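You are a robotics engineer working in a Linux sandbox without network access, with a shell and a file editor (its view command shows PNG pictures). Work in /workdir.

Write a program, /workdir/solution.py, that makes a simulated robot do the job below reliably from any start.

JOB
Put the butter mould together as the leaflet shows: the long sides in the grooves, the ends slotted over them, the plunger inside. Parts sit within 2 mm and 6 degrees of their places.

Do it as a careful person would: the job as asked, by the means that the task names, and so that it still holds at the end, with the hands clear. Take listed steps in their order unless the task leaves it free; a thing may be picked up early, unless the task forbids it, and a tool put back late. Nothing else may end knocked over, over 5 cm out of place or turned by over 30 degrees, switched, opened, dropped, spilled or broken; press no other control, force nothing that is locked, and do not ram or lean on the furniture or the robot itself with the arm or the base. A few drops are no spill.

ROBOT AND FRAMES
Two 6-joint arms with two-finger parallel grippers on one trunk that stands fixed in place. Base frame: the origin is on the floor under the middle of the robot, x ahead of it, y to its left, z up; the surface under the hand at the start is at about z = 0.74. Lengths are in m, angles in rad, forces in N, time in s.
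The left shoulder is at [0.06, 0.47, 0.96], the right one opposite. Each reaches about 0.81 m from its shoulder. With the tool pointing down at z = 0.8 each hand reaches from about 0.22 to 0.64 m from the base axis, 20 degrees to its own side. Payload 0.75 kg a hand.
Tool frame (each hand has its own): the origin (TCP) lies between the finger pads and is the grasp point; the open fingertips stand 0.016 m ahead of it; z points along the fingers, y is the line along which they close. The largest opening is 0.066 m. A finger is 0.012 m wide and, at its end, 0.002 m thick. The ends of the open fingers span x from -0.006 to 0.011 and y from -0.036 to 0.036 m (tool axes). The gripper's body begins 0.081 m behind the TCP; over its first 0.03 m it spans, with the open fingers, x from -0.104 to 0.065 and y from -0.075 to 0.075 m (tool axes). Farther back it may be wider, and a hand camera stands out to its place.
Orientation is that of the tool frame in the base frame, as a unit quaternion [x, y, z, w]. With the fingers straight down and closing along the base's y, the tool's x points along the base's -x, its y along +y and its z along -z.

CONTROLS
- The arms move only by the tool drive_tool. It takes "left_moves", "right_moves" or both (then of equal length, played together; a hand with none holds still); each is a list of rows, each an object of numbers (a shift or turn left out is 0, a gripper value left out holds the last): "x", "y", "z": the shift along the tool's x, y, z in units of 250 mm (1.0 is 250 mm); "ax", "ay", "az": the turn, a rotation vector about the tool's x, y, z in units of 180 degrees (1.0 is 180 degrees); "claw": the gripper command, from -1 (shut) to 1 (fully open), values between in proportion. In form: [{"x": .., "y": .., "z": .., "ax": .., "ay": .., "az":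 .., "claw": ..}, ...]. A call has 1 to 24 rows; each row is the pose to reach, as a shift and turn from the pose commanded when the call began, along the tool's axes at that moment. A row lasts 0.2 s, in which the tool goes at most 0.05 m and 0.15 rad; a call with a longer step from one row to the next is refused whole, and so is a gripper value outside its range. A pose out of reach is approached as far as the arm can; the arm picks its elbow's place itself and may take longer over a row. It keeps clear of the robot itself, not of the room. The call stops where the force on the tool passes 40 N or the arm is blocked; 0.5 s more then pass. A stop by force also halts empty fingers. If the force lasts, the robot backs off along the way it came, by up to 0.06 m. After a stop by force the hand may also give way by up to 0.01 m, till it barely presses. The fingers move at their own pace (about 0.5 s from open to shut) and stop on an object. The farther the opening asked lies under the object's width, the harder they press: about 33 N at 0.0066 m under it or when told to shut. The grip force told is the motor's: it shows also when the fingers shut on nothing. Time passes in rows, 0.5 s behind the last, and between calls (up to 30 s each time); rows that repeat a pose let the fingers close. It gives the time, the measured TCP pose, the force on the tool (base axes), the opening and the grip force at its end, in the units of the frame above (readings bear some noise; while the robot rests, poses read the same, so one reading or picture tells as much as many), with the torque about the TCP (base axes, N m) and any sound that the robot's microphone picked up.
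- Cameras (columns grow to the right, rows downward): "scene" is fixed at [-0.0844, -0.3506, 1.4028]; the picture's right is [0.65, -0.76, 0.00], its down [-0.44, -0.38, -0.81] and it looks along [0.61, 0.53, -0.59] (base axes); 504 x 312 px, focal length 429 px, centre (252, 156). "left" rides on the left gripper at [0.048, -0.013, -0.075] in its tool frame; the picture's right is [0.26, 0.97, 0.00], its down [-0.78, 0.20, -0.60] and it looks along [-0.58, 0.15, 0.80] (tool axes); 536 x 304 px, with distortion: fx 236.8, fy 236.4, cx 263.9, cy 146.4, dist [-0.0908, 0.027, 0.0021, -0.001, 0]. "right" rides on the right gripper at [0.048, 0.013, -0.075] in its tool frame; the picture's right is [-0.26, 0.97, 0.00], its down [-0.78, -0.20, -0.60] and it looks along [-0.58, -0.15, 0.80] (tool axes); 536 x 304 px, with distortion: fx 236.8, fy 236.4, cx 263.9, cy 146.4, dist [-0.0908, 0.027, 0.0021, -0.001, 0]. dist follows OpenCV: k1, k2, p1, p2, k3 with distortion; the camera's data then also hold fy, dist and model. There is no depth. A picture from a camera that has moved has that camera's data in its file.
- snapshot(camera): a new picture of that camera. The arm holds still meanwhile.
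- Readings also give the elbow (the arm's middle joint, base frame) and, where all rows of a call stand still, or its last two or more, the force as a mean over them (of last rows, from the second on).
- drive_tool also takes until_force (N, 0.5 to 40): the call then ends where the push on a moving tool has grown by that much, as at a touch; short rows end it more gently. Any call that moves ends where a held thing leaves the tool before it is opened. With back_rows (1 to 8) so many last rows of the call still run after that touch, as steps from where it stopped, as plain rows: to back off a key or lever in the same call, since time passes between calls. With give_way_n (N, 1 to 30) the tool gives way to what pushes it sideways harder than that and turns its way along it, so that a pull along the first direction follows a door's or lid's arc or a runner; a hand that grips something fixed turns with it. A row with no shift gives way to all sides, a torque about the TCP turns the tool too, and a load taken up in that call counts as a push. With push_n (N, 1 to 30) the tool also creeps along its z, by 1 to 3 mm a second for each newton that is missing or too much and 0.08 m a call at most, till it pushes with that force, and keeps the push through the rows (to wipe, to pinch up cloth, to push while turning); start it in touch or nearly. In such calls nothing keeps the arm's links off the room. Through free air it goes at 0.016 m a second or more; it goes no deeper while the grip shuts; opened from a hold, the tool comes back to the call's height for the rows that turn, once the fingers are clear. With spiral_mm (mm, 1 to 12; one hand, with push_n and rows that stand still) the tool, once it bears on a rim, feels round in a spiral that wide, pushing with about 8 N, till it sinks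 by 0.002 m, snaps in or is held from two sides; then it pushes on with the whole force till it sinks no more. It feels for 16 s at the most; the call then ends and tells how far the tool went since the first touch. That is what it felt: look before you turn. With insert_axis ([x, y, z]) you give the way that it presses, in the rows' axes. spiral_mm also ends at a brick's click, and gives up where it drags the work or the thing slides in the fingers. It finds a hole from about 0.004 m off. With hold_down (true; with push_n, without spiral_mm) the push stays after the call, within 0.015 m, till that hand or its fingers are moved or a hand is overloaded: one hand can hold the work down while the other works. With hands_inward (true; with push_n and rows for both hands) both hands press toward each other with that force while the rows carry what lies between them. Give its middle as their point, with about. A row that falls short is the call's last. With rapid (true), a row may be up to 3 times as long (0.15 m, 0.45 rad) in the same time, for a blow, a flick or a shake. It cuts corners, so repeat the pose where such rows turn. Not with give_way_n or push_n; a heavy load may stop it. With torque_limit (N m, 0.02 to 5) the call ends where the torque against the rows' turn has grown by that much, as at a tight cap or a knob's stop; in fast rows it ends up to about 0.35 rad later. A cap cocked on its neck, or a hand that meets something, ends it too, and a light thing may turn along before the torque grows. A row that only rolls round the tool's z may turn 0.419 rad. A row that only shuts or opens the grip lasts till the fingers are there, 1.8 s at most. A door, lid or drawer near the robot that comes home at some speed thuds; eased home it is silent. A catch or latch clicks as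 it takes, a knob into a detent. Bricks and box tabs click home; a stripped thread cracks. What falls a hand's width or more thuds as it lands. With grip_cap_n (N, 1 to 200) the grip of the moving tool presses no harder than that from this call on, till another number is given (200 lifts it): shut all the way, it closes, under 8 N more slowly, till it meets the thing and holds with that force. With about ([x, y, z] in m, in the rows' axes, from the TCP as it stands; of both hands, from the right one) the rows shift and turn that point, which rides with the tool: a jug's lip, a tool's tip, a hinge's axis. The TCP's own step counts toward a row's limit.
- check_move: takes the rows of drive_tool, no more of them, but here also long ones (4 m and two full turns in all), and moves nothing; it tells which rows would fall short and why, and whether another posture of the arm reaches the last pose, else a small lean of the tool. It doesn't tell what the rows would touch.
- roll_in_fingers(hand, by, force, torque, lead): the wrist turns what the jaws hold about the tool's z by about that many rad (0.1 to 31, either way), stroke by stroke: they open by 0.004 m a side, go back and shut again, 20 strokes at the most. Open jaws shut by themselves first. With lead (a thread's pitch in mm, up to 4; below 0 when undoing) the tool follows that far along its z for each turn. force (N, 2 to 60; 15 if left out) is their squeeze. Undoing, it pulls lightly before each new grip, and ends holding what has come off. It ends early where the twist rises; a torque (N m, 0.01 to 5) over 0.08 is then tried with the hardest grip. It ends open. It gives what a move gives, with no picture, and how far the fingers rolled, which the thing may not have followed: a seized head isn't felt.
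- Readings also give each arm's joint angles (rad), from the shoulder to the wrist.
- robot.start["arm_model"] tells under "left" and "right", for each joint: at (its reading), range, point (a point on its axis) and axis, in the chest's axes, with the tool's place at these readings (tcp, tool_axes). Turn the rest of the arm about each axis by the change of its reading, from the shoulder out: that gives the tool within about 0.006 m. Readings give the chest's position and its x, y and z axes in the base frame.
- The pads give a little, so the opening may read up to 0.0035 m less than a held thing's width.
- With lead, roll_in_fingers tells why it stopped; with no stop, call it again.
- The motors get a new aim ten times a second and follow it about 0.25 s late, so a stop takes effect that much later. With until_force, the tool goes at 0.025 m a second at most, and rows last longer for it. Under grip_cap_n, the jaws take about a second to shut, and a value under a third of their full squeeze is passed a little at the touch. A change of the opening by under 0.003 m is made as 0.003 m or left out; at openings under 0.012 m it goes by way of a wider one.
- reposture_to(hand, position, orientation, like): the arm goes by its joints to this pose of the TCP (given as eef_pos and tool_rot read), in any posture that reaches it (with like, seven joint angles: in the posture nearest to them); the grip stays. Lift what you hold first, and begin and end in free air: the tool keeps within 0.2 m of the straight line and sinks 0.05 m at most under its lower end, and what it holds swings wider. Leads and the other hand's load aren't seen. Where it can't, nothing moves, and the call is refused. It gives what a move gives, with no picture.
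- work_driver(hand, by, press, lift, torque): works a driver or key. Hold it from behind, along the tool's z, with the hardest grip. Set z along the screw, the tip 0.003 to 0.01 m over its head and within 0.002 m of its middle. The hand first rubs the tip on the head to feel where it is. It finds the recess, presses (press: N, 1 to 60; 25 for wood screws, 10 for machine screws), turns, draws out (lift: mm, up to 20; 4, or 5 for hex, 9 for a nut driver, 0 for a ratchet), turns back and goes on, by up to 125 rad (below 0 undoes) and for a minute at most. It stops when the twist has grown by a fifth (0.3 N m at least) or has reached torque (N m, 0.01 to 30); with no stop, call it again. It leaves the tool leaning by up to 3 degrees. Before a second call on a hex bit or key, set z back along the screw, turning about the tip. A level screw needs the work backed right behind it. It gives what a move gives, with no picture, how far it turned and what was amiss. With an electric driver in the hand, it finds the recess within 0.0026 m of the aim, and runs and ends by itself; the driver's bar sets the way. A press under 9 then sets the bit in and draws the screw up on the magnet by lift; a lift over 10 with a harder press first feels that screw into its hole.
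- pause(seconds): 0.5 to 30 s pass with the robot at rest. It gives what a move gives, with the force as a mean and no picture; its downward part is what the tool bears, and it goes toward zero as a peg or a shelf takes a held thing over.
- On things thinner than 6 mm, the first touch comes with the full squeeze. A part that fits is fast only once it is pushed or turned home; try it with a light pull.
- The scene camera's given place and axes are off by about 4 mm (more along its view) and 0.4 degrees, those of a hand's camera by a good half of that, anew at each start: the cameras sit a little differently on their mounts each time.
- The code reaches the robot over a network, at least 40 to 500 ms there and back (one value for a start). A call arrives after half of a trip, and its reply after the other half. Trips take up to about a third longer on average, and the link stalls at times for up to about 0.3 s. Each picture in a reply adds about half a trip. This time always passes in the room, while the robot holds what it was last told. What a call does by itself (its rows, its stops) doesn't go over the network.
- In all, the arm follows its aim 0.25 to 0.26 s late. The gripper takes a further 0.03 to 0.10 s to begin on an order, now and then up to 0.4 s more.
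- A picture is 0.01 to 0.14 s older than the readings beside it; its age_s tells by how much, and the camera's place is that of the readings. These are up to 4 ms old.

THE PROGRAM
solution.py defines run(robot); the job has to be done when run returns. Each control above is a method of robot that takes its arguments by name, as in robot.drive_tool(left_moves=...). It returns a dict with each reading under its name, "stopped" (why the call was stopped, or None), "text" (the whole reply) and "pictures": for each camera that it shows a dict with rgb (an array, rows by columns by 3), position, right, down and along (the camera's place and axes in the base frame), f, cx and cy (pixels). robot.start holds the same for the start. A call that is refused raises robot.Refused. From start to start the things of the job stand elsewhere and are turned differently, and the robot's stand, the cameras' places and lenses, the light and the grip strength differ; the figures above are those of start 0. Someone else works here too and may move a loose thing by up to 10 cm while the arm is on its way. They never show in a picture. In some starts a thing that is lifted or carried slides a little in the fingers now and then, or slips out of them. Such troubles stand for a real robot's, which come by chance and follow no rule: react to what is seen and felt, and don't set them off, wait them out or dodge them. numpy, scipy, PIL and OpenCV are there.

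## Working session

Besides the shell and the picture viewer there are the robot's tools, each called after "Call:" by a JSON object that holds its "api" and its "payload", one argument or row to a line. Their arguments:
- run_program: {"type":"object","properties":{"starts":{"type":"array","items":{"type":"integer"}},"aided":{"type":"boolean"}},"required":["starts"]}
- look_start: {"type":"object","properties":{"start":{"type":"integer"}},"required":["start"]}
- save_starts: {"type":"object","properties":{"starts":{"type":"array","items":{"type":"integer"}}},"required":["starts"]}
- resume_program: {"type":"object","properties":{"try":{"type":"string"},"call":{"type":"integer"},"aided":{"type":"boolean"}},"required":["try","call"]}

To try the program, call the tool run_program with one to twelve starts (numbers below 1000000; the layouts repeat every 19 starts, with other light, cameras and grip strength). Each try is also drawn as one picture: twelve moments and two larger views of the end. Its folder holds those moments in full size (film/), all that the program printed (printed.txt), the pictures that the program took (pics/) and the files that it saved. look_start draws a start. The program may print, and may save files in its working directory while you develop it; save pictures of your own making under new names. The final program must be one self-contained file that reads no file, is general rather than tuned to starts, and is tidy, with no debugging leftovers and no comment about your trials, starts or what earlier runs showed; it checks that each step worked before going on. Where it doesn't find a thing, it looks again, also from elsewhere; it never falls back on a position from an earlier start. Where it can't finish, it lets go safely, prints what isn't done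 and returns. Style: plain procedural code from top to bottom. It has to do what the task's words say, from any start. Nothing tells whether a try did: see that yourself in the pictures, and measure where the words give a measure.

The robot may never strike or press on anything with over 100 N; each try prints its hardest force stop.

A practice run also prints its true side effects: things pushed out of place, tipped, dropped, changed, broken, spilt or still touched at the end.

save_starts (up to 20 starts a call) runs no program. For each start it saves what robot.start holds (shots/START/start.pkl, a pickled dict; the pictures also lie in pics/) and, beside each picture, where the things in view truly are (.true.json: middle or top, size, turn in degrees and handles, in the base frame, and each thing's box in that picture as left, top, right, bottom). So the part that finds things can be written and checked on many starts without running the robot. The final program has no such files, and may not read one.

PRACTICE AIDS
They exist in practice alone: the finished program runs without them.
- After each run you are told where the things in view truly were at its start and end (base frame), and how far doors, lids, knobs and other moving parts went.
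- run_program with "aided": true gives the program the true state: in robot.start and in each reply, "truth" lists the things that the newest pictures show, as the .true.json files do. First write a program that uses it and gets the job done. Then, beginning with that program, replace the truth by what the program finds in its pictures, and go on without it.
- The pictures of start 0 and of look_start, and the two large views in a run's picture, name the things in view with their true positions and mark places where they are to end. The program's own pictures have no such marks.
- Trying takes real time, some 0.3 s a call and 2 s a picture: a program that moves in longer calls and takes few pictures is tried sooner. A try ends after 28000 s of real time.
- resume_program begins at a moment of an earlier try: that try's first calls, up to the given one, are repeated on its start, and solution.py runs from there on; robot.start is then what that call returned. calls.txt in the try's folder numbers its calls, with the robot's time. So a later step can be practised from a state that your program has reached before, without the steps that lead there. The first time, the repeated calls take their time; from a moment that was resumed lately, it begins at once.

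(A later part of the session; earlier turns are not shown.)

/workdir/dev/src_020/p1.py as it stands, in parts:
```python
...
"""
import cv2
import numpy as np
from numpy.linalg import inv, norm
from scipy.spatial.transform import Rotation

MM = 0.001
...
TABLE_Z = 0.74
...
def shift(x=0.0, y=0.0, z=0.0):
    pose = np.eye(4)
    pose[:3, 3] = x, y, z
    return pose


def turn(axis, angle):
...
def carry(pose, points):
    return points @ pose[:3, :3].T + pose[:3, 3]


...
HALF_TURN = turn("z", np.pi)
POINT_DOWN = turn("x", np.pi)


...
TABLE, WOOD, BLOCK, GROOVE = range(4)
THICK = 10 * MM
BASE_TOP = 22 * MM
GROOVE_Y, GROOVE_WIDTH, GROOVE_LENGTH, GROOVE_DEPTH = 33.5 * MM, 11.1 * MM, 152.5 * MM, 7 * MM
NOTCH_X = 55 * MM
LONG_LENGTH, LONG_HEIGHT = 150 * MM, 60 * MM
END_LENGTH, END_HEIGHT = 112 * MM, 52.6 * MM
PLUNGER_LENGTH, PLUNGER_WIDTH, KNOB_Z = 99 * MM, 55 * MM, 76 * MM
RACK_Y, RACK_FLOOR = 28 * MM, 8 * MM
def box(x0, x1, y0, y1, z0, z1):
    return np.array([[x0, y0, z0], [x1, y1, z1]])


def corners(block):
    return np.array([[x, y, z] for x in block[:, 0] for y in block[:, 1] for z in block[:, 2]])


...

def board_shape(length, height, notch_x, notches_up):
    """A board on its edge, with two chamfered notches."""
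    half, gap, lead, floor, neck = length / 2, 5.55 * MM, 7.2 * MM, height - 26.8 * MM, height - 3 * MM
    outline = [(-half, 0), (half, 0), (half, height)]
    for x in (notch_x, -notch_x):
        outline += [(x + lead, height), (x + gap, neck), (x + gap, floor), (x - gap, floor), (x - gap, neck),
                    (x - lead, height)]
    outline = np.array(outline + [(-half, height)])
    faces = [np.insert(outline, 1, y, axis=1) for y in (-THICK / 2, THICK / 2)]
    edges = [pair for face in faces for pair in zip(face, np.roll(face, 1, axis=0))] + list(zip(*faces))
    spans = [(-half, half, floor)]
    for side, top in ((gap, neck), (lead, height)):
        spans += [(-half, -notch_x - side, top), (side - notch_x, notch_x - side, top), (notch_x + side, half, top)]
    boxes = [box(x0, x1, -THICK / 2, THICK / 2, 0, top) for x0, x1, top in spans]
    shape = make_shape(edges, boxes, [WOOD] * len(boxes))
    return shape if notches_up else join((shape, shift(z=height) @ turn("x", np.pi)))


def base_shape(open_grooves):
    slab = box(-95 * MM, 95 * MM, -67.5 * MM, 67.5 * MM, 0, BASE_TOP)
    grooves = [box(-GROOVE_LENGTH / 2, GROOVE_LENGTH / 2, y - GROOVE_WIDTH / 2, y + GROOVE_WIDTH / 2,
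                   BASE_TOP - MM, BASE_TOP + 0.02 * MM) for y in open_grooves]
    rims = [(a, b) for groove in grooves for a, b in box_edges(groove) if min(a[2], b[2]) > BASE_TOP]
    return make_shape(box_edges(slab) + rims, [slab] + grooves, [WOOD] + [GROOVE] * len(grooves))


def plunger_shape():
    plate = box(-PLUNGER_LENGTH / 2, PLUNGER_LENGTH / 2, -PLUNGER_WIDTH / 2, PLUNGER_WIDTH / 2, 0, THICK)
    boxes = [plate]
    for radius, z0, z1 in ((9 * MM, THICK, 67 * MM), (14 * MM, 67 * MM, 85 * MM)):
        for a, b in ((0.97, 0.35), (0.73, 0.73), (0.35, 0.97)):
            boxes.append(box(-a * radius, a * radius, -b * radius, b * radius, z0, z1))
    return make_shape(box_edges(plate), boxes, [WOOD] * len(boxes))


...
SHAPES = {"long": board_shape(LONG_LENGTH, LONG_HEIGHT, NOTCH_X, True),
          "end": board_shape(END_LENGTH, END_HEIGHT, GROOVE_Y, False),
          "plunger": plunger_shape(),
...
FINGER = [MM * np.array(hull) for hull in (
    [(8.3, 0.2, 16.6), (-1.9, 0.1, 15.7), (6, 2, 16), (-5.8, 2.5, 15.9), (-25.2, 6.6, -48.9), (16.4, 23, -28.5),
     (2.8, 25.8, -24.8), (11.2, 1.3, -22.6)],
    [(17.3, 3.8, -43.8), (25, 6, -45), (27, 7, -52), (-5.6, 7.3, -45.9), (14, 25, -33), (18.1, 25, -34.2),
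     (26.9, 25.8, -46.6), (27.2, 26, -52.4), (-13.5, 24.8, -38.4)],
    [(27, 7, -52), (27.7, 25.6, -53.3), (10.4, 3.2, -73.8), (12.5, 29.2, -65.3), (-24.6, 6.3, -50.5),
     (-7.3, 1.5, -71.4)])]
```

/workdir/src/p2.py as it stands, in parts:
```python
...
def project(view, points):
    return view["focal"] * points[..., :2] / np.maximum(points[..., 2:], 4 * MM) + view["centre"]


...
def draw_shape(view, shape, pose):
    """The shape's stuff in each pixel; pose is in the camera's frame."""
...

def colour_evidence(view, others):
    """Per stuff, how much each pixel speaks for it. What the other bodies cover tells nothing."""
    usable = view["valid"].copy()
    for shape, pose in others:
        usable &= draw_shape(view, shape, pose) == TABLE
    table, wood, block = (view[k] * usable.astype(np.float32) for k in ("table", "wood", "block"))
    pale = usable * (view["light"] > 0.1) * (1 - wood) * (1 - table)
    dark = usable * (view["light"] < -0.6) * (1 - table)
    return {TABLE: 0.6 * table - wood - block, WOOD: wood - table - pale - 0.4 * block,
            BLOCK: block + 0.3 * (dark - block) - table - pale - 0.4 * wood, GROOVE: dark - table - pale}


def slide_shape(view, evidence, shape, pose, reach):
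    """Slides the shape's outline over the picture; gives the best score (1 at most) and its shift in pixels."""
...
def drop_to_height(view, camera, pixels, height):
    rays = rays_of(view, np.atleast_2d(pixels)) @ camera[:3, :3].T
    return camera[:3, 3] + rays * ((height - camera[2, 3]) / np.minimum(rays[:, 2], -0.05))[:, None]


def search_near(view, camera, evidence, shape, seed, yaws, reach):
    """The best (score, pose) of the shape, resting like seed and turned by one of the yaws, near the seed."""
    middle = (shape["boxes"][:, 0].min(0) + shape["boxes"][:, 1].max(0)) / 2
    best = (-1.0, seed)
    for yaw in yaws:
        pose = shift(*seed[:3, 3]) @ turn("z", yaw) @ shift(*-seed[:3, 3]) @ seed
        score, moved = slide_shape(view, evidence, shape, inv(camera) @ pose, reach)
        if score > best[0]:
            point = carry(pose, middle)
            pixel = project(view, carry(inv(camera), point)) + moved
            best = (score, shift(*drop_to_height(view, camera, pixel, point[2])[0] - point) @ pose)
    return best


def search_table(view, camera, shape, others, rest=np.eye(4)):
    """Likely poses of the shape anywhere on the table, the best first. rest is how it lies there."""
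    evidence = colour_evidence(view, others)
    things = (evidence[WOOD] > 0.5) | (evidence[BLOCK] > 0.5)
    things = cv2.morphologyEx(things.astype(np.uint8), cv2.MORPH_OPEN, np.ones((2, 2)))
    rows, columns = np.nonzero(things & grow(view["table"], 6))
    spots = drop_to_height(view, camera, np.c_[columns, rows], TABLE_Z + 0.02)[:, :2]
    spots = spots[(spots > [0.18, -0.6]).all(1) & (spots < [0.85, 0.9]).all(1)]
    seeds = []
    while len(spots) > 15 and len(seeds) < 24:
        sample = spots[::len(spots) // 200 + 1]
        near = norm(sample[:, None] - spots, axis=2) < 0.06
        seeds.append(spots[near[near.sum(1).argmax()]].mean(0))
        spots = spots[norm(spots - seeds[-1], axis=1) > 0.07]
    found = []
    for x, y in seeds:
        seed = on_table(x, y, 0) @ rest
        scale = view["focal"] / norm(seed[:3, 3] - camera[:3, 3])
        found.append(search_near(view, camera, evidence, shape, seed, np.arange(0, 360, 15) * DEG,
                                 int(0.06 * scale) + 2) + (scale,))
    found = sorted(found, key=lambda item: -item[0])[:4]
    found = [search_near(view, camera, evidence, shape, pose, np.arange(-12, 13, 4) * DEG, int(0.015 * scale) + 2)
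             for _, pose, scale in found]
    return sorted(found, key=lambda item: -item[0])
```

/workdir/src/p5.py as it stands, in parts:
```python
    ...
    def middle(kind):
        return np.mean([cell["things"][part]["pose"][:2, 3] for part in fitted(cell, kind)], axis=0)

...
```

```bash
cd /workdir && cat src/p4.py src/p5.py
```

```text
# ---------------------------------------------------------------- handling the parts

GRIPS = {"long": shift(20 * MM, 0, LONG_HEIGHT - 18 * MM), "end": shift(z=END_HEIGHT - 18 * MM),
         "plunger": shift(z=71 * MM)}
WIDTHS = {"long": THICK, "end": THICK, "plunger": 28 * MM}
# Where the base or a draining block is held to draw it: middle, width and gripping height of the strip between a
# groove and the outer side, or of the long side that stands in that groove.
HANDLES = {"base": (53.3 * MM, 28.5 * MM, 33 * MM), "block": (41.8 * MM, 16.5 * MM, 29 * MM),
           "long": (GROOVE_Y, THICK, 57 * MM)}
ACROSS = turn("z", np.pi / 2)


def put_on(cell, name, holder, pose):
    """Notes that the part is at this pose now, on that holder."""
    if holder in cell["arms"]:
        pose = inv(true_camera(cell["arms"][holder])) @ pose
    elif holder:
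        pose = inv(pose_of(cell, holder)) @ pose
    cell["things"][name].update(on=holder, pose=pose)


def grip_on(cell, arm, name):
    """The tool's pose in the frame of the part that it holds."""
    return inv(true_mount(arm) @ cell["things"][name]["pose"])


def clearance(cell, name, pose):
    """How far the thing would be from all else on the table at this pose."""
    own = carry(pose, shape_of(cell, name)["points"][::5])[:, :2]
    rest = np.vstack([carry(pose_of(cell, other), shape_of(cell, other)["points"][::5])[:, :2]
                      for other in things_on(cell, None) if other != name])
    return norm(own[:, None] - rest, axis=2).min()


def plan_grip(arm, pose, grip, most=36 * DEG, rise=30 * MM):
    """The tool's pose in the part's frame, leaning along the part as little as the arm's reach allows; or None."""
    for lean in np.arange(0, most + DEG, 3 * DEG):
        tool = inv(pose) @ facing(arm, pose) @ grip @ POINT_DOWN @ turn("y", -lean)
        if reaches(arm, pose @ tool, rise):
            return tool
    return None


def plan_part_grip(arm, kind, pose, most=36 * DEG):
    """The plunger's round knob can be taken from any side, but best with the fingers in line with its plate."""
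    if kind != "plunger":
        return plan_grip(arm, pose, GRIPS[kind], most)
    x, y, _ = SHOULDER[arm["hand"]] - pose[:3, 3]
    for swivel, limit in ((ACROSS, min(most, 9 * DEG)), (turn("z", np.arctan2(y, x) - yaw_of(pose)), most)):
        grip = plan_grip(arm, pose @ swivel, GRIPS[kind], limit)
        if grip is not None:
            return swivel @ grip
    return None


def close_in(cell, arm, name, grip, opening, sideways=1.5 * MM):
    """Brings the open hand down to the grip on a thing on the table, measuring the thing again on the way."""
    planned = pose_of(cell, name)
    travel(arm, shift(z=65 * MM) @ planned @ grip, opening)
    for attempt in range(12):
        if not sight(cell, arm, take_view(arm), name) or apart(pose_of(cell, name), planned)[0] > 12 * MM:
            raise RuntimeError(f"the {name} has moved")
        target = pose_of(cell, name) @ grip
        off = to_vector(inv(target) @ true_tool(arm)) / (1 + 0.1 * attempt)
        if norm(off[:3]) < 2 * MM and abs(off[1]) < sideways and norm(off[3:]) < 1.2 * DEG:
            return
        settle(arm, target, 60 * MM)
    raise RuntimeError(f"the hand didn't get to its place at the {name}")


def let_go(arm, opening):
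    relax(arm)
    set_fingers(arm, opening)
    move(arm, true_tool(arm, "goal") @ shift(z=-55 * MM), step=10 * MM)


def holds(cell, arm, name):
    return abs(arm["opening"] - WIDTHS[cell["things"][name]["kind"]]) < 4 * MM


def check_hold(cell, arm, view, name, fresh=False):
    """Measures the part in the fingers if the grip is fresh or the part has slid. Tells whether it was seen."""
    if not holds(cell, arm, name):
        raise RuntimeError(f"the {name} isn't in the fingers")
    spread = spread_of([0.3 * MM] * 3, 0.3 * DEG, 0.2 * DEG, 0.3 * DEG)
    if fresh:
        spread += spread_of([MM] * 3, 0, DEG, 0) + spread_of(0, 0, 0, 0.7 * DEG, 0, DEG) * (name == "plunger")
    for across in ([0], [-8, 8]):
        slides = [shift(x * MM, 0, z * MM) for x in across for z in range(-4, 21, 4)]
        fit = measure_part(cell, arm, view, name, spread, slides, grip_on(cell, arm, name))
        if fit["even"] > 0.6:
            if fresh or fit["slid"]:
                cell["things"][name]["pose"] = fit["pose"]
            return True
    return False


def pick_up(cell, arm, name, grip):
    """Takes the part with the tool at this pose in its frame, lifts it, and measures how it sits in the fingers."""
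    thing = cell["things"][name]
    holder, width = thing["on"] or name, WIDTHS[thing["kind"]]
    close_in(cell, arm, holder, (thing["pose"] if thing["on"] else np.eye(4)) @ grip, width + 26 * MM)
    off = to_vector(inv(true_tool(arm)) @ pose_of(cell, name) @ grip)
    set_fingers(arm, 0)
    if not holds(cell, arm, name):
        raise RuntimeError(f"the fingers missed the {name}")
    # The fingers centre what they shut on, and square up a board.
    off[[1] if name == "plunger" else [1, 3, 5]] = 0
    put_on(cell, name, arm["hand"], true_tool(arm) @ from_vector(off) @ inv(grip))
    move(arm, shift(z=40 * MM) @ true_tool(arm, "goal"), step=8 * MM)
    if check_hold(cell, arm, take_view(arm), name, fresh=True) and name != "plunger":
        centre_fingers(arm, carry(thing["pose"], grip_on(cell, arm, name)[:3, 3] * [1, 0, 1]))


def drag(cell, arm, name, fits, farthest, widest_turn):
    """Takes hold of the base or a draining block and draws it, as little as will do, to where fits(pose)."""
    pose, kind = pose_of(cell, name), cell["things"][name]["kind"]
    side = np.sign(pose[:2, 1] @ (SHOULDER[arm["hand"]] - pose[:3, 3])[:2])
    if kind == "base" and any(side * cell["things"][part]["pose"][1, 3] > 0.02 for part in things_on(cell, name)):
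        kind = "long"
    middle, width, height = HANDLES[kind]
    handle = shift(y=middle * side)
    grips = (plan_grip(arm, pose @ handle, shift(along, 0, height), most)
             for along, most in ((0, 0), (20 * MM, 0), (30 * MM, 36 * DEG)))
    grip = next((handle @ grip for grip in grips if grip is not None), None)
    x, y, _ = SHOULDER[arm["hand"]] - pose[:3, 3]
    room = min(clearance(cell, name, pose) - 2 * MM, 25 * MM)
    moves = [(far, way, twist) for far in np.arange(0, farthest + MM, 10 * MM) for way in np.arange(-60, 61, 20) * DEG
             for twist in np.arange(-widest_turn, widest_turn + DEG, 5 * DEG)]
    for far, way, twist in sorted(moves, key=lambda move: move[0] + 0.002 * abs(move[1]) + 0.1 * abs(move[2])):
        step = far * np.array([np.cos(np.arctan2(y, x) + way), np.sin(np.arctan2(y, x) + way)])
        path = [shift(*step * share) @ pose @ turn("z", twist * share) for share in (0.25, 0.5, 0.75, 1)]
        if grip is not None and fits(path[-1]) and min(clearance(cell, name, spot) for spot in path) > room:
            break
    else:
        raise RuntimeError(f"the {name} can't be brought within reach")
    opening = width + (26 * MM if kind == "long" else 7 * MM)
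    close_in(cell, arm, name, grip, opening)
    set_fingers(arm, 0)
    if abs(arm["opening"] - width) > 4 * MM:
        raise RuntimeError(f"the fingers missed the {name}")
    held = inv(true_tool(arm)) @ pose_of(cell, name)
    move(arm, path[-1] @ inv(pose) @ true_tool(arm, "goal"), step=8 * MM)
    pose = true_tool(arm) @ held
    cell["things"][name]["pose"] = on_table(*pose[:2, 3], yaw_of(pose))
    loosen(arm, name, 5 * MM, 2 * DEG)
    let_go(arm, opening)


def free_spot(cell, arm, name):
    """The roomiest spot where the arm can stand its part and the left hand can take it straight down."""
    grip, again = grip_on(cell, arm, name), GRIPS[cell["things"][name]["kind"]] @ POINT_DOWN
    spots = []
    for x in np.arange(0.30, 0.47, 0.02):
        for y in np.arange(-0.1, 0.7, 0.025):
            heading = np.arctan2(SHOULDER[arm["hand"]][1] - y, SHOULDER[arm["hand"]][0] - x)
            for swing in (0, 0.6, -0.6):
                spot = on_table(x, y, heading + swing - yaw_of(grip))
                if reaches(arm, spot @ grip, 0.06) and reaches(cell["arms"]["left"], spot @ again, 0.1):
                    effort = 0.01 * abs(swing) + 0.02 * norm((spot - true_tool(arm))[:2, 3])
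                    spots.append((min(clearance(cell, name, spot), 0.08) - effort, spot))
    if not spots:
        raise RuntimeError(f"there is no spot to stand the {name} on")
    return max(spots, key=lambda item: item[0])[1]


def stand_aside(cell, arm, name):
    """Stands the held part on the table and lets go of it."""
    spot = free_spot(cell, arm, name)
    park(other_arm(cell, arm))
    travel(arm, shift(z=40 * MM) @ spot @ grip_on(cell, arm, name))
    check_hold(cell, arm, take_view(arm), name)
    settle(arm, shift(z=5 * MM) @ spot @ grip_on(cell, arm, name))
    move(arm, shift(z=-10 * MM) @ true_tool(arm, "goal"), step=2 * MM)
    pose = pose_of(cell, name)
    put_on(cell, name, None, on_table(*pose[:2, 3], yaw_of(pose)))
    let_go(arm, WIDTHS[cell["things"][name]["kind"]] + 30 * MM)


def take(cell, name):
    """Picks the part up with a hand that reaches it; if none does, draws its draining block nearer."""
    thing, arm = cell["things"][name], cell["arms"]["left"]
    kind, holder = thing["kind"], thing["on"] or name
    locate(cell, holder)
    pose = pose_of(cell, name)
    if plan_part_grip(arm, kind, shift(y=-10 * MM) @ pose, 18 * DEG) is None and pose[1, 3] < 0.05:
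        arm = cell["arms"]["right"]
    view = look_at(cell, arm, holder)
    on_block = cell["things"][holder]["kind"] == "block"
    if on_block:
        fit = measure_part(cell, arm, view, name, spread_of(MM, MM, 0.5 * MM, DEG, 0.3 * DEG, 0.5 * DEG),
                           [shift(x * MM) for x in range(-18, 19, 6)])
        if fit["slid"]:
            thing["pose"] = thing["pose"] @ shift((inv(pose_of(cell, name)) @ true_camera(arm) @ fit["pose"])[0, 3])
    grip = plan_part_grip(arm, kind, pose_of(cell, name))
    if grip is not None:
        pick_up(cell, arm, name, grip)
    elif on_block:
        drag(cell, arm, holder, lambda spot: plan_part_grip(arm, kind, spot @ thing["pose"], 30 * DEG) is not None,
             40 * MM, 20 * DEG)


def sits_well(cell, name):
    """Whether the left hand holds the part deep enough, with the fingers nearly straight down on it."""
    thing = cell["things"][name]
    if thing["on"] != "left":
        return False
    grip = grip_on(cell, cell["arms"]["left"], name)
    return grip[2, 2] < -np.cos(25 * DEG) and grip[2, 3] < GRIPS[thing["kind"]][2, 3] + 15 * MM


def fetch(cell, name):
    """Gets the part into the left hand, by way of the table if the first grip won't do."""
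    for _ in range(8):
        arm = cell["arms"].get(cell["things"][name]["on"])
        if sits_well(cell, name):
            return
        if arm is None:
            take(cell, name)
        else:
            stand_aside(cell, arm, name)
    raise RuntimeError(f"the {name} is out of reach")


# ---------------------------------------------------------------- putting the mould together

PLACES = {"long": [shift(0, side * GROOVE_Y, BASE_TOP - GROOVE_DEPTH) for side in (1, -1)],
          "end": [shift(side * NOTCH_X, 0, BASE_TOP) @ ACROSS for side in (1, -1)],
          "plunger": [shift(z=BASE_TOP)]}
# How far above its place a part meets what it goes into, and below which height it is caught in there.
MOUTHS = {"long": GROOVE_DEPTH, "end": 53 * MM, "plunger": 53 * MM}
CAUGHT = {"long": 3.5 * MM, "end": 22 * MM, "plunger": 40 * MM}
# How far a part may be out of line before it is lowered: along it, across it, and turned.
ALLOWED = {"long": np.array([0.6 * MM, 0.35 * MM, 0.25 * DEG]), "end": np.array([0.6 * MM, 0.5 * MM, 0.4 * DEG]),
           "plunger": np.array([0.4 * MM, 0.6 * MM, 0.4 * DEG])}
# Between which heights a part is measured again on its way down: an end just before its notches engage.
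LOOK_AGAIN = {"long": (0, 0), "end": (29 * MM, 37 * MM), "plunger": (6 * MM, 13 * MM)}
APPROACH = [((60 * MM, 70 * MM, travel), (50 * MM, 20 * MM, settle)),
            ((130 * MM, 50 * MM, travel), (40 * MM, 22 * MM, settle))]
# Small changes of aim, for one attempt after the other.
NUDGES = 0.5 * MM * np.array([(0, 0), (0, 0), (1, 1), (-1, -1), (1, -1), (-1, 1), (0, 2), (0, -2)])


def base_in_reach(arm, pose, spare=0.0):
    """Whether the arm reaches all the places straight down, with the base at this pose."""
    away = pose[:3, 3] - SHOULDER[arm["hand"]]
    pose = shift(*spare * away[:2] / norm(away[:2])) @ pose
    return all(reaches(arm, facing(arm, pose @ place) @ GRIPS[kind] @ POINT_DOWN, MOUTHS[kind] + 45 * MM)
               for kind in PLACES for place in PLACES[kind])


def bring_base(cell):
    """Finds the base, and draws it nearer if the left hand can't work all over it."""
    left = cell["arms"]["left"]
    locate(cell, "base")
    for _ in range(4):
        look_at(cell, left, "base")
        if base_in_reach(left, pose_of(cell, "base"), 4 * MM):
            return
        for name in things_on(cell, "left"):
            stand_aside(cell, left, name)
        drag(cell, left, "base", lambda pose: base_in_reach(left, pose, 20 * MM), 0.25, 0)
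    raise RuntimeError("the base is out of reach")


def misplacement(place, pose):
    """The shift and turn of a part from its place; both ways round are alike."""
    pose = inv(place) @ pose
    return to_vector(pose if pose[0, 0] > 0 else pose @ HALF_TURN)


def fitted(cell, kind):
    return [name for name in things_on(cell, "base") if cell["things"][name]["kind"] == kind]


def place_of(cell, name):
    thing = cell["things"][name]
    return min(PLACES[thing["kind"]], key=lambda place: norm(place[:2, 3] - thing["pose"][:2, 3]))


def held_off_place(cell, name, place):
    return misplacement(pose_of(cell, "base") @ place, pose_of(cell, name))


def measure_work(cell, name, over_mould=True):
    """Measures the base and the part in the left hand in one picture. With the mould behind it, the plunger
    shows too poorly for that, and is only watched for a large slide."""
    arm, base, thing = cell["arms"]["left"], pose_of(cell, "base"), cell["things"][name]
    view, before = take_view(arm), thing["pose"]
    found = sight(cell, arm, view, "base")
    check_hold(cell, arm, view, name)
    if name == "plunger" and over_mould:
        slide, thing["pose"] = apart(before, thing["pose"])[0], before
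        if slide > 4 * MM and pose_of(cell, name)[2, 3] > TABLE_Z + BASE_TOP + MOUTHS[name]:
            raise RuntimeError("the plunger has slid in the fingers")
    if not found or apart(pose_of(cell, "base"), base)[0] > 15 * MM:
        raise RuntimeError("the base has moved")


def mouth_of(cell, name, place):
    """The place, moved to suit the parts already on the base, and turned the way the left hand gets at it."""
    def middle(kind):
        return np.mean([cell["things"][part]["pose"][:2, 3] for part in fitted(cell, kind)], axis=0)

    kind, base = cell["things"][name]["kind"], pose_of(cell, "base")
    if kind != "long":
        place = shift(middle("long" if kind == "end" else "end")[0], middle("long")[1]) @ place
    tool = base @ place @ grip_on(cell, cell["arms"]["left"], name)
    return place if tool[:2, 0] @ (SHOULDER["left"] - tool[:3, 3])[:2] > 0 else place @ HALF_TURN


def tool_over(cell, name, mouth, height):
    """Where the left tool has to be for its part to stand so high over the mouth."""
    rise = shift(z=MOUTHS[cell["things"][name]["kind"]] + height)
    return pose_of(cell, "base") @ mouth @ rise @ grip_on(cell, cell["arms"]["left"], name)


def line_up(cell, name, mouth):
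    """Brings the held part to rest just over its mouth, again and again till it is well in line."""
    kind = cell["things"][name]["kind"]

    def in_line(slack):
        off = held_off_place(cell, name, mouth)
        return (abs(off[[0, 1, 5]]) < slack * ALLOWED[kind]).all() and norm(off[3:5]) < slack * DEG

    for count in range(12):
        settle(cell["arms"]["left"], tool_over(cell, name, mouth, 2.5 * MM))
        if count == 0 or in_line(1.4 + 0.17 * count):
            measure_work(cell, name)
            say("HOVER", count, held_off_place(cell, name, mouth) / np.repeat([MM, DEG], 3))
            if in_line(1 + 0.12 * count):
                return


def lower_in(cell, name, mouth):
    """Lowers the held part in short steps, steering it, till it is held up. Gives its height over its place."""
    arm, (low, high) = cell["arms"]["left"], LOOK_AGAIN[cell["things"][name]["kind"]]
    off, steered = held_off_place(cell, name, mouth), np.zeros(2)
    aim = off[2]
    while off[2] - aim < 3.5 * MM and aim > -3 * MM and norm(off[:2]) < 5 * MM:
        sink = 4 * MM
        if low < off[2] < high:
            measure_work(cell, name)
            off, lag = held_off_place(cell, name, mouth), off[2] - aim
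            aim, sink = off[2] - lag, 1.3 * MM if abs(off[:2]).max() > 0.8 * MM else sink
            say("LOOK", off / np.repeat([MM, DEG], 3))
        steer = np.clip(steered - 0.5 * off[:2] * (abs(off[:2]) > 0.4 * MM), -3 * MM, 3 * MM) - steered
        step = (pose_of(cell, "base") @ mouth)[:3, :3] @ np.r_[steer, -sink]
        move(arm, shift(*step) @ true_tool(arm, "goal"), step=2.5 * MM)
        off, aim, steered = held_off_place(cell, name, mouth), aim - sink, steered + steer
        say("DOWN %.1f" % (aim / MM), off / np.repeat([MM, DEG], 3), steered / MM)
    loosen(arm, "base", 2 * MM, 0.5 * DEG)
    relax(arm)
    measure_work(cell, name)
    say("END", held_off_place(cell, name, mouth) / np.repeat([MM, DEG], 3))
    return held_off_place(cell, name, mouth)[2]


def fit_in(cell, name, place):
    """Puts the part that the left hand holds into its place."""
    arm, kind, mouth = cell["arms"]["left"], cell["things"][name]["kind"], mouth_of(cell, name, place)
    park(cell["arms"]["right"])
    for attempt, nudge in enumerate(NUDGES):
        if attempt == 0 or name == "plunger":
            for back, height, go in APPROACH[name == "plunger"]:
                tool = tool_over(cell, name, mouth, height)
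                go(arm, shift(*back * tool[:2, 0]) @ tool)
                measure_work(cell, name, back < 0.1)
        if not sits_well(cell, name) or not reaches(arm, tool_over(cell, name, mouth, 25 * MM)):
            stand_aside(cell, arm, name)
            raise RuntimeError(f"the {name} can't be put in with this grip")
        line_up(cell, name, mouth @ shift(*nudge))
        height = lower_in(cell, name, mouth @ shift(*nudge))
        off = held_off_place(cell, name, place)
        say("SEAT", name, "%.1f" % (height / MM))
        if height < CAUGHT[kind] and norm(off[:2]) < 4 * MM:
            put_on(cell, name, "base", pose_of(cell, "base") @ place @ shift(*off[:2]))
            let_go(arm, WIDTHS[kind] + 20 * MM)
            return
        move(arm, shift(z=MOUTHS[kind] + 20 * MM - height) @ true_tool(arm, "goal"), step=5 * MM)
        measure_work(cell, name)
    raise RuntimeError(f"the {name} didn't go in")


def inspect(cell):
    """Measures the parts against the base from two sides, and notes where on it they are."""
    arm, names = cell["arms"]["left"], things_on(cell, "base")
    found = {name: [] for name in names}
    for swing in (-45 * DEG, 45 * DEG, 0):
        if swing == 0 and all(found.values()):
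            break
        view = view_from_above(cell, arm, pose_of(cell, "base")[:3, 3] + [0, 0, 0.04], 0.21, swing)
        if not sight(cell, arm, view, "base"):
            raise RuntimeError("the base has moved")
        base = inv(true_camera(arm)) @ pose_of(cell, "base")
        parts = [(SHAPES[cell["things"][name]["kind"]], base @ cell["things"][name]["pose"]) for name in names]
        base = fit_edges(view, base_shape([]), base, spread_of(MM, MM, 0.1 * MM, 0.05 * DEG, 0.05 * DEG, DEG), parts,
                         (4, 4, 3, 2.5))["pose"]
        for name in names:
            rises = np.arange(0, CAUGHT[cell["things"][name]["kind"]] + 4 * MM, 6 * MM) - off_place(cell, name)[2]
            fit = measure_part(cell, arm, view, name, spread_of(1.5 * MM, 1.5 * MM, 0.3 * MM, 0.3 * DEG, 0.2 * DEG, DEG),
                               [shift(z=rise) for rise in rises])
            off = misplacement(base @ place_of(cell, name), fit["pose"])
            say("VIEW", name, "%.2f" % fit["even"], off / np.repeat([MM, DEG], 3))
            if fit["even"] > 0.5:
                found[name].append((off, inv(fit["spread"])))
    for name, fits in found.items():
        if not fits:
            say("NOTE unseen", name)
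            continue
        off = np.linalg.solve(sum(weight for _, weight in fits), sum(weight @ off for off, weight in fits))
        seated = min(off[2] for off, _ in fits) < 3.5 * MM
        cell["things"][name]["pose"] = place_of(cell, name) @ shift(*off[:2], 0 if seated else off[2])
        say("INSPECT", name, off / np.repeat([MM, DEG], 3), fmt(cell["things"][name]["pose"]))


def off_place(cell, name):
    return misplacement(place_of(cell, name), cell["things"][name]["pose"])[:3]


def true_up(cell, name):
    """Pinches an end right at its place and presses it down. This also centres the long sides and the plunger."""
    arm, place, height = cell["arms"]["left"], place_of(cell, name), off_place(cell, name)[2]
    grip = plan_grip(arm, pose_of(cell, "base") @ place, shift(z=END_HEIGHT + height + 4 * MM))
    if grip is None:
        raise RuntimeError(f"the {name} is out of reach")
    say("NOTE true up", name, off_place(cell, name) / MM)
    close_in(cell, arm, "base", place @ grip, THICK + 14 * MM, 0.3 * MM)
    set_fingers(arm, 0)
    if height:
        move(arm, shift(z=-height - 4 * MM) @ true_tool(arm, "goal"), step=1.5 * MM)
    cell["things"][name]["pose"] = place
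    let_go(arm, THICK + 14 * MM)


def empty_places(cell):
    """The places still to be filled, in the leaflet's order."""
    return [(kind, place) for kind in PLACES for place in PLACES[kind]
            if not any(place_of(cell, name) is place for name in fitted(cell, kind))]


def next_part(cell, kind):
    """Of the loose parts of this kind, one that is off its draining block already, else the nearer one."""
    names = [name for name, thing in cell["things"].items() if thing["kind"] == kind and thing["on"] != "base"]
    off_rack = [name for name in names if cell["things"][name]["on"] != kind + " rack"]
    if off_rack:
        return max(off_rack, key=lambda name: cell["things"][name]["on"] in cell["arms"])
    locate(cell, kind + " rack")
    return min(names, key=lambda name: min(norm(pose_of(cell, name)[:3, 3] - point) for point in SHOULDER.values()))


def assemble(cell):
    """Takes one step after the other, each followed by an inspection, till all the parts sit well."""
    bring_base(cell)
    for _ in range(14):
        parts = things_on(cell, "base")
        if parts and not things_on(cell, "left"):
            inspect(cell)
        high = [name for name in parts if off_place(cell, name)[2] > MM]
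        if high and high[0] != "plunger" and fitted(cell, "end"):
            true_up(cell, max(fitted(cell, "end"), key=lambda name: off_place(cell, name)[2]))
        elif high:
            say("NOTE high", high[0])
            take(cell, high[0])
        elif empty_places(cell):
            kind, place = empty_places(cell)[0]
            name = next_part(cell, kind)
            fetch(cell, name)
            fit_in(cell, name, place)
        elif max(norm(off_place(cell, name)) for name in parts) > (1.2 + 0.15 * cell["pinches"]) * MM:
            cell["pinches"] += 1
            true_up(cell, max(fitted(cell, "end"), key=lambda name: abs(cell["things"][name]["pose"][0, 3])))
        else:
            return
    raise RuntimeError("the parts don't sit well yet")


def recover(cell):
    """Notes what the hands have lost, frees the empty ones, and lifts both clear."""
    reply = cell["robot"].pause(seconds=1)
    for arm in cell["arms"].values():
        take_readings(arm, reply)
        for name in things_on(cell, arm["hand"]):
            if not holds(cell, arm, name):
                cell["things"][name].update(on=None, pose=None)
                raise SystemError("dropped " + name)
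        if not things_on(cell, arm["hand"]):
            set_fingers(arm, min(arm["opening"] + 8 * MM, WIDEST))
        relax(arm)
        move(arm, raised(true_tool(arm), TRAVEL_Z))
        renew_aim(arm)


def run(robot):
    cell = {"robot": robot, "things": make_things(), "arms": {hand: make_arm(robot, hand) for hand in SHOULDER},
            "pinches": 0}
    survey(cell, ["base", "long rack", "end rack", "plunger"])
    for _ in range(8):
        try:
            assemble(cell)
            break
        except (RuntimeError, robot.Refused) as trouble:
            print(trouble); say("TROUBLE", trouble)
            recover(cell)
    park(cell["arms"]["left"])
```

```bash
cd /workdir && cat dev/dbg.py dev/sum.py dev/ov.py dev/t_zoom.py; python -c "
import pickle
s=pickle.load(open('shots/0/start.pkl','rb'))
import numpy as np
np.set_printoptions(precision=3,suppress=True)
for h in ('left','right'):
    print(h, {k:(np.array(v) if k!='slides' else v) for k,v in s['arm_model'][h].items()})
"
```

```text
# ======== development hooks
import pickle, time, traceback, os
np.set_printoptions(linewidth=200, suppress=True, precision=2)
DBG = {"n": 0, "calls": 0, "log": [], "fits": [], "cell": None, "t0": time.process_time()}
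def fmt(pose):
    v = to_vector(pose); return "[%.1f %.1f %.1f | %.2f %.2f %.2f]" % (*v[:3] / MM, *v[3:] / DEG)
_out = open("dbg.txt", "w")
def say(*a): print("c%d p%d" % (DBG["calls"], DBG["n"]), *a, flush=True, file=_out)
class Spy:
    def __init__(s, r): s.r = r; s.start = r.start; s.Refused = r.Refused
    def __getattr__(s, k):
        def f(**a):
            DBG["calls"] += 1
            o = getattr(s.r, k)(**a)
            DBG["reply"] = o
            if k == "snapshot":
                DBG["n"] += 1; DBG["truth"] = o.get("truth")
            elif o.get("stopped"): say("STOP", o["stopped"], o["left_eef_pos"], o["right_eef_pos"])
            return o
        return f
_make_view = make_view
def make_view(picture):
    v = _make_view(picture)
    DBG["log"].append({"n": DBG["n"], "call": DBG["calls"], "picture": picture, "fits": [], "truth": DBG.get("truth")}); DBG["view"] = v
    return v
_hide = hide_fingers
def hide_fingers(view, tool, opening):
    DBG["log"][-1]["fingers"] = (tool, opening); _hide(view, tool, opening)
_fit_edges = fit_edges
def fit_edges(view, shape, guess, spread, others, *a, **k):
    f = _fit_edges(view, shape, guess, spread, others, *a, **k)
    small = lambda s: {k: (v.astype(np.float32) if k != "stuff" else v) for k, v in s.items()}
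    DBG["log"][-1]["fits"].append(dict(shape=small(shape), guess=guess, spread=spread, a=a, k=k, fit=f,
                                       others=[({"boxes": s["boxes"], "stuff": s["stuff"]}, p) for s, p in others]))
    return f
_sight = sight
def sight(cell, arm, view, name):
    before = cell["things"][name]["pose"]; n = len(DBG["log"][-1]["fits"])
    ok = _sight(cell, arm, view, name); F = DBG["log"][-1]["fits"][n:]; f = max((x["fit"] for x in F), key=lambda f: f.get("merit", 0))
    DBG["log"][-1]["fits"][n:] = [x for x in F if x["fit"] is f]
    say("sight", arm["hand"], name, "ok" if ok else "FAILED", "fits", len(F), "m%.2f s%.0f z%.1f" % (f["match"], f["support"], f.get("surprise", 0)),
        "moved", fmt(inv(before) @ cell["things"][name]["pose"]))
    return ok
_measure_part = measure_part
def measure_part(cell, arm, view, name, *a):
    g = inv(true_camera(arm)) @ pose_of(cell, name); n = len(DBG["log"][-1]["fits"]); f = _measure_part(cell, arm, view, name, *a)
    F = DBG["log"][-1]["fits"]; stay = F[n]["fit"]; F[n:] = [x for x in F[n:] if x["fit"]["pose"] is f["pose"]][:1]
    say("part", name, "SLID(%.2f/%.0f)" % (stay["even"], stay["support"]) if f["slid"] else "ok", "e%.2f s%.0f" % (f["even"], f["support"]), "moved", fmt(inv(g) @ f["pose"]), truth_error(cell, name))
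    return f
NAMES = {"long": "long mould side", "end": "short mould end", "plunger": "butter mould plunger", "base": "butter mould base"}
def truth_error(cell, name):
    kind = cell["things"][name]["kind"]; T = DBG.get("truth") or []
    if isinstance(T, dict): T = T.get("things", [])
    c = carry(pose_of(cell, name), np.array([0, 0, {"long": .03, "end": .0263, "plunger": .043, "base": .011}[kind]]))
    T = [t for t in T if t["name"] == NAMES[kind]]
    if not T: return ""
    t = min(T, key=lambda t: norm(t["centre"] - c)); return "true-est %s tilt %s" % (np.round((t["centre"] - c) / MM), t.get("tilt"))
_make_arm = make_arm
def make_arm(robot, hand):
    DBG[hand] = _make_arm(robot, hand); return DBG[hand]
_run = run
def run(robot):
    try: _run(Spy(robot))
    finally:
        for h in ("left", "right"):
            if h in DBG: e = DBG[h]["errors"]; say(h, "offsets", e[OFFSET] / DEG, "mount", e[MOUNT] / np.repeat([MM, DEG], 3))
        print("cpu %.0f s, pictures %d" % (time.process_time() - DBG["t0"], DBG["n"]))
        pickle.dump(DBG["log"], open("log.pkl", "wb"))
# checkpoints: runs/X/state.pkl = list of (calls, label, args, cell)
import copy
DBG["states"] = []
def checkpoint(cell, label, *args):
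    c = copy.deepcopy({k: ({h: {a: b for a, b in arm.items() if a != "robot"} for h, arm in v.items()} if k == "arms" else v) for k, v in cell.items() if k != "robot"})
    DBG["states"].append((DBG["calls"], label, args, c)); say("CHECKPOINT", label, *[a for a in args if isinstance(a, str)])
    pickle.dump(DBG["states"], open("state.pkl", "wb"))
def restore(robot, rundir, call):
    _, label, args, cell = [s for s in pickle.load(open("/workdir/runs/%s/state.pkl" % rundir, "rb")) if s[0] == call][0]
    cell["robot"] = robot; DBG["calls"] = call
    for h, arm in cell["arms"].items(): arm["robot"] = robot; DBG[h] = arm
    return cell, args
def _mark(name):
    old = globals()[name]
    def new(cell, *a): checkpoint(cell, name, *a); return old(cell, *a)
    globals()[name] = new
for _n in ("fetch", "fit_in", "recover", "inspect"):
    if _n in globals(): _mark(_n)
"sum.py runprefix : one block per try"
import sys,glob,re
for d in sorted(glob.glob('/workdir/runs/%s_start*'%sys.argv[1]),key=lambda d:int(d.split('start')[1])):
    L=open(d+'/dbg.txt').read().splitlines();out=[];last={}
    for l in L:
        w=l.split()
        if w[2]=='SEAT': out.append(w[3][0]+w[-1])
        if w[2] in('TROUBLE','STOP','NOTE'): out.append('<%s %s>'%(w[0],' '.join(w[3:])[:70]))
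        if 'SLID' in l: out.append('s%s'%w[1])
        if w[2]=='INSPECT': m=re.findall(r'\[(.*?)\]',l); v=[float(x) for x in m[0].split()]; last[' '.join(l.split('INSPECT')[1].split('[')[0].split())]=v
    err=[l for l in open(d+'/printed.txt').read().splitlines() if 'Error' in l]
    print(d.split('/')[-1],L[-1].split()[0],' '.join(out),'|',' '.join('%s(%.1f,%.1f)'%(k[0],v[0],v[1]) for k,v in last.items()),err[-1:] or '')
"ov.py rundir cols scale n... : pictures with fitted edges (n = picture number, a-b ranges; r suffix raw)"
import sys,pickle
exec(open('/workdir/src/p1.py').read()+open('/workdir/src/p2.py').read())
from PIL import Image
def overlay(e,k=1,raw=False):
    v=make_view(e['picture'])
    if 'fingers' in e: hide_fingers(v,*e['fingers'])
    lin=v['linear']**(1/2.2)*np.array([112,126,98.]);im=np.clip(lin*1.1,0,255).astype(np.uint8)
    if not raw: im[~v['valid']]=im[~v['valid']]//2+np.array([0,0,50],np.uint8)
    im=cv2.resize(im,None,fx=k,fy=k,interpolation=cv2.INTER_CUBIC)
    for f in ([] if raw else e['fits']):
        P=f['fit']['pose'];sh=f['shape'];ch,change,w=visible_edges(v,sh,P,f['others'])
        if not len(ch): continue
        pts=carry(P,sh['points'][ch]);px=project(v,pts);n,_=edge_normals(v,pts,sh['tangents'][ch]@P[:3,:3].T)
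        off,clear=match_edges(v,px,n,change,2.5)
        for p,o,c,ww in zip(px,off,clear,w):
            col=(0,255,255) if c>.3 and abs(o)<1 else (255,0,0) if c>.3 else (255,0,255)
            q=((p+.5)*k-.5).round().astype(int);im[q[1]:q[1]+1+(k>1.4),q[0]:q[0]+1+(k>1.4)]=col
    cv2.putText(im,'p%d c%d '%(e['n'],e['call'])+' '.join('%.2f'%f['fit']['match'] for f in e['fits']),(4,16),0,.5,(255,255,0),1,cv2.LINE_AA)
    return cv2.resize(im,(int(600*k),int(336*k))) if im.shape[1]!=int(600*k) else im
if __name__=='__main__':
    L={e['n']:e for e in pickle.load(open(sys.argv[1]+'/log.pkl','rb'))};cols=int(sys.argv[2]);k=float(sys.argv[3]);ims=[]
    for a in sys.argv[4:]:
        raw=a.endswith('r');a=a.rstrip('r').split('-')
        ims+=[overlay(L[n],k,raw) for n in range(int(a[0]),int(a[-1])+1) if n in L]
    ims=[cv2.resize(i,ims[0].shape[1::-1]) for i in ims]
    while len(ims)%cols: ims.append(ims[0]*0)
    Image.fromarray(np.vstack([np.hstack(ims[i:i+cols]) for i in range(0,len(ims),cols)])).save('/workdir/dev/z1.png')
import sys,pickle,re
exec(open('/workdir/dev/ov.py').read().split("if __name__")[0])
L={e['n']:e for e in pickle.load(open(sys.argv[1]+'/log.pkl','rb'))};ims=[];x0,x1,y0,y1=map(int,sys.argv[2].split(','));k=int(sys.argv[3])
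for n in map(int,sys.argv[4:]):
    e=L[n];c=lambda im:im[y0*k:y1*k,x0*k:x1*k]
    ims.append(np.hstack([c(overlay(e,k,True)),c(overlay(e,k))]))
Image.fromarray(np.vstack(ims)).save('/workdir/dev/z1.png')
left {'at': array([ 0.723,  0.21 ,  0.   ,  1.58 , -0.001,  1.373,  0.718]), 'range': array([[-3.054,  3.054],
       [-1.815,  1.222],
       [ 0.   ,  0.   ],
       [ 0.035,  3.107],
       [-3.054,  3.054],
       [-1.833,  2.199],
       [-3.054,  3.054]]), 'point': array([[ 0.06 ,  0.47 , -0.048],
       [ 0.06 ,  0.47 ,  0.   ],
       [ 0.06 ,  0.47 ,  0.   ],
       [ 0.151,  0.39 ,  0.281],
       [ 0.297,  0.261,  0.237],
       [ 0.37 ,  0.196,  0.215],
       [ 0.369,  0.198,  0.111]]), 'axis': array([[ 0.   ,  0.   , -1.   ],
       [ 0.661,  0.75 ,  0.   ],
       [ 0.   ,  0.   ,  0.   ],
       [ 0.661,  0.75 ,  0.   ],
       [-0.732,  0.646,  0.218],
       [ 0.662,  0.75 ,  0.001],
       [ 0.016, -0.015,  1.   ]]), 'slides': [False, False, False, False, False, False, False], 'tcp': array([0.367, 0.199, 0.016]), 'tool_axes': array([[-1.   ,  0.004,  0.015],
       [ 0.004,  1.   ,  0.015],
       [-0.015,  0.015, -1.   ]])}
right {'at': array([0.651, 0.227, 0.   , 1.427, 0.   , 1.509, 0.646]), 'range': array([[-3.054,  3.054],
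       [-1.815,  1.222],
       [ 0.   ,  0.   ],
       [ 0.035,  3.107],
       [-3.054,  3.054],
       [-1.833,  2.199],
       [-3.054,  3.054]]), 'point': array([[ 0.06 , -0.47 , -0.048],
       [ 0.06 , -0.47 ,  0.   ],
       [ 0.06 , -0.47 ,  0.   ],
       [ 0.16 , -0.394,  0.279],
       [ 0.318, -0.273,  0.262],
       [ 0.398, -0.213,  0.254],
       [ 0.396, -0.214,  0.149]]), 'axis': array([[ 0.   ,  0.   ,  1.   ],
       [-0.606,  0.796,  0.   ],
       [ 0.   ,  0.   ,  0.   ],
       [-0.606,  0.796,  0.   ],
       [ 0.793,  0.604, -0.083],
       [-0.606,  0.796,  0.   ],
       [-0.017, -0.013, -1.   ]]), 'slides': [False, False, False, False, False, False, False], 'tcp': array([ 0.394, -0.215,  0.054]), 'tool_axes': array([[-1.   , -0.004,  0.016],
       [-0.004,  1.   , -0.013],
       [-0.016, -0.013, -1.   ]])}
```

```bash
cd /workdir && cp -r src dev/src_022
python - <<'EOF'
import re
p=open('src/p1.py').read()
p=p.replace('''import cv2
import numpy as np
from numpy.linalg import inv, norm
from scipy.spatial.transform import Rotation
''','''from itertools import combinations, product

import cv2
import numpy as np
from numpy.linalg import inv, norm
from scipy.spatial import cKDTree
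from scipy.spatial.transform import Rotation
''')
p=p.replace("= 33.5 * MM, 11.1 * MM, 152.5 * MM, 7 * MM","= 33.1 * MM, 11.1 * MM, 152.5 * MM, 7 * MM")
p=p.replace("LONG_LENGTH, LONG_HEIGHT = 150 * MM, 60 * MM","LONG_LENGTH, LONG_HEIGHT = 149.6 * MM, 60 * MM")
p=p.replace("slab = box(-95 * MM, 95 * MM, -67.5 * MM, 67.5 * MM, 0, BASE_TOP)","slab = box(-94.3 * MM, 94.3 * MM, -66.8 * MM, 66.8 * MM, 0, BASE_TOP)")
p=p.replace("board_shape(END_LENGTH, END_HEIGHT, GROOVE_Y, False)","board_shape(END_LENGTH, END_HEIGHT, 33.5 * MM, False)")
p=p.replace("PLUNGER_LENGTH, PLUNGER_WIDTH, KNOB_Z = 99 * MM, 55 * MM, 76 * MM","PLUNGER_LENGTH, PLUNGER_WIDTH, STEM, KNOB = 99 * MM, 55 * MM, 18 * MM, 28 * MM")
p=p.replace("((9 * MM, THICK, 67 * MM), (14 * MM, 67 * MM, 85 * MM))","((STEM / 2, THICK, 67 * MM), (KNOB / 2, 67 * MM, 85 * MM))")
p=p.replace('''POINT_DOWN = turn("x", np.pi)
''','''ACROSS = turn("z", np.pi / 2)
POINT_DOWN = turn("x", np.pi)
''')
p=p.replace('''def board_shape(''','''def middle_of(shape):
    return (shape["boxes"][:, 0].min(0) + shape["boxes"][:, 1].max(0)) / 2


def lowest(shape, pose):
    return carry(pose, np.vstack([corners(block) for block in shape["boxes"]]))[:, 2].min()


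def resting(shape, turned, height=0.0):
    """The shape's pose when it is turned like this, with its middle over the origin and its foot at the height."""
    return shift(*-carry(turned, middle_of(shape))[:2], height - lowest(shape, turned)) @ turned


def board_shape(''',1)
p=p.replace('''     (-7.3, 1.5, -71.4)])]
''','''     (-7.3, 1.5, -71.4)])]
FINGERTIP = 16 * MM
FINGER_POINTS = np.vstack([np.linspace(a, b, 12) for hull in FINGER for a, b in combinations(hull, 2)])
BODY_POINTS = np.vstack([np.linspace(a, b, 25) for a, b in
                         combinations(corners(MM * box(-104, 65, -75, 75, -111, -81)), 2)])


def hand_points(tool, opening):
    fingers = [(FINGER_POINTS + [0, opening / 2, 0]) * [1, side, 1] for side in (1, -1)]
    return carry(tool, np.vstack(fingers + [BODY_POINTS]))


def collides(points, bodies):
    """Whether any of the points lies in the table or in one of the (shape, pose) bodies."""
    for shape, pose in bodies:
        local = carry(inv(pose), points)[:, None]
        if ((local > shape["boxes"][:, 0] - MM) & (local < shape["boxes"][:, 1] + MM)).all(2).any():
            return True
    return points[:, 2].min() < TABLE_Z - 2 * MM
''')
open('src/p1.py','w').write(p)

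p=open('src/p2.py').read()
old=p[p.index('def colour_evidence'):p.index('    pale = usable')]
new='''def colour_evidence(view, others):
    """Per stuff, how much each pixel speaks for it. Known wood tells nothing; a known block counts as table."""
    drawn = np.array([draw_shape(view, shape, pose) for shape, pose in others] + [np.zeros_like(view["valid"])])
    usable, backdrop = view["valid"] & np.isin(drawn, (TABLE, BLOCK)).all(0), (drawn == BLOCK).any(0)
    table, wood, block = (mask * usable.astype(np.float32) for mask in (
        view["table"] | (backdrop & ~view["wood"]), view["wood"], view["block"] & ~backdrop))
'''
p=p.replace(old,new)
old=p[p.index('    middle = (shape["boxes"][:, 0].min(0)'):p.index('def search_table')]
new='''    middle, best = carry(seed, middle_of(shape)), (-1.0, seed)
    for yaw in yaws:
        pose = shift(*middle) @ turn("z", yaw) @ shift(*-middle) @ seed
        score, moved = slide_shape(view, evidence, shape, inv(camera) @ pose, reach)
        if score > best[0]:
            pixel = project(view, carry(inv(camera), middle)) + moved
            best = (score, shift(*drop_to_height(view, camera, pixel, middle[2])[0] - middle) @ pose)
    return best


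'''
p=p.replace(old,new)
open('src/p2.py','w').write(p)
EOF
grep -n KNOB_Z src/*.py; sed -n '/^def colour_evidence/,/^def slide_shape/p' src/p2.py
```

```text
def colour_evidence(view, others):
    """Per stuff, how much each pixel speaks for it. Known wood tells nothing; a known block counts as table."""
    drawn = np.array([draw_shape(view, shape, pose) for shape, pose in others] + [np.zeros_like(view["valid"])])
    usable, backdrop = view["valid"] & np.isin(drawn, (TABLE, BLOCK)).all(0), (drawn == BLOCK).any(0)
    table, wood, block = (mask * usable.astype(np.float32) for mask in (
        view["table"] | (backdrop & ~view["wood"]), view["wood"], view["block"] & ~backdrop))
    pale = usable * (view["light"] > 0.1) * (1 - wood) * (1 - table)
    dark = usable * (view["light"] < -0.6) * (1 - table)
    return {TABLE: 0.6 * table - wood - block, WOOD: wood - table - pale - 0.4 * block,
            BLOCK: block + 0.3 * (dark - block) - table - pale - 0.4 * wood, GROOVE: dark - table - pale}


def slide_shape(view, evidence, shape, pose, reach):
```

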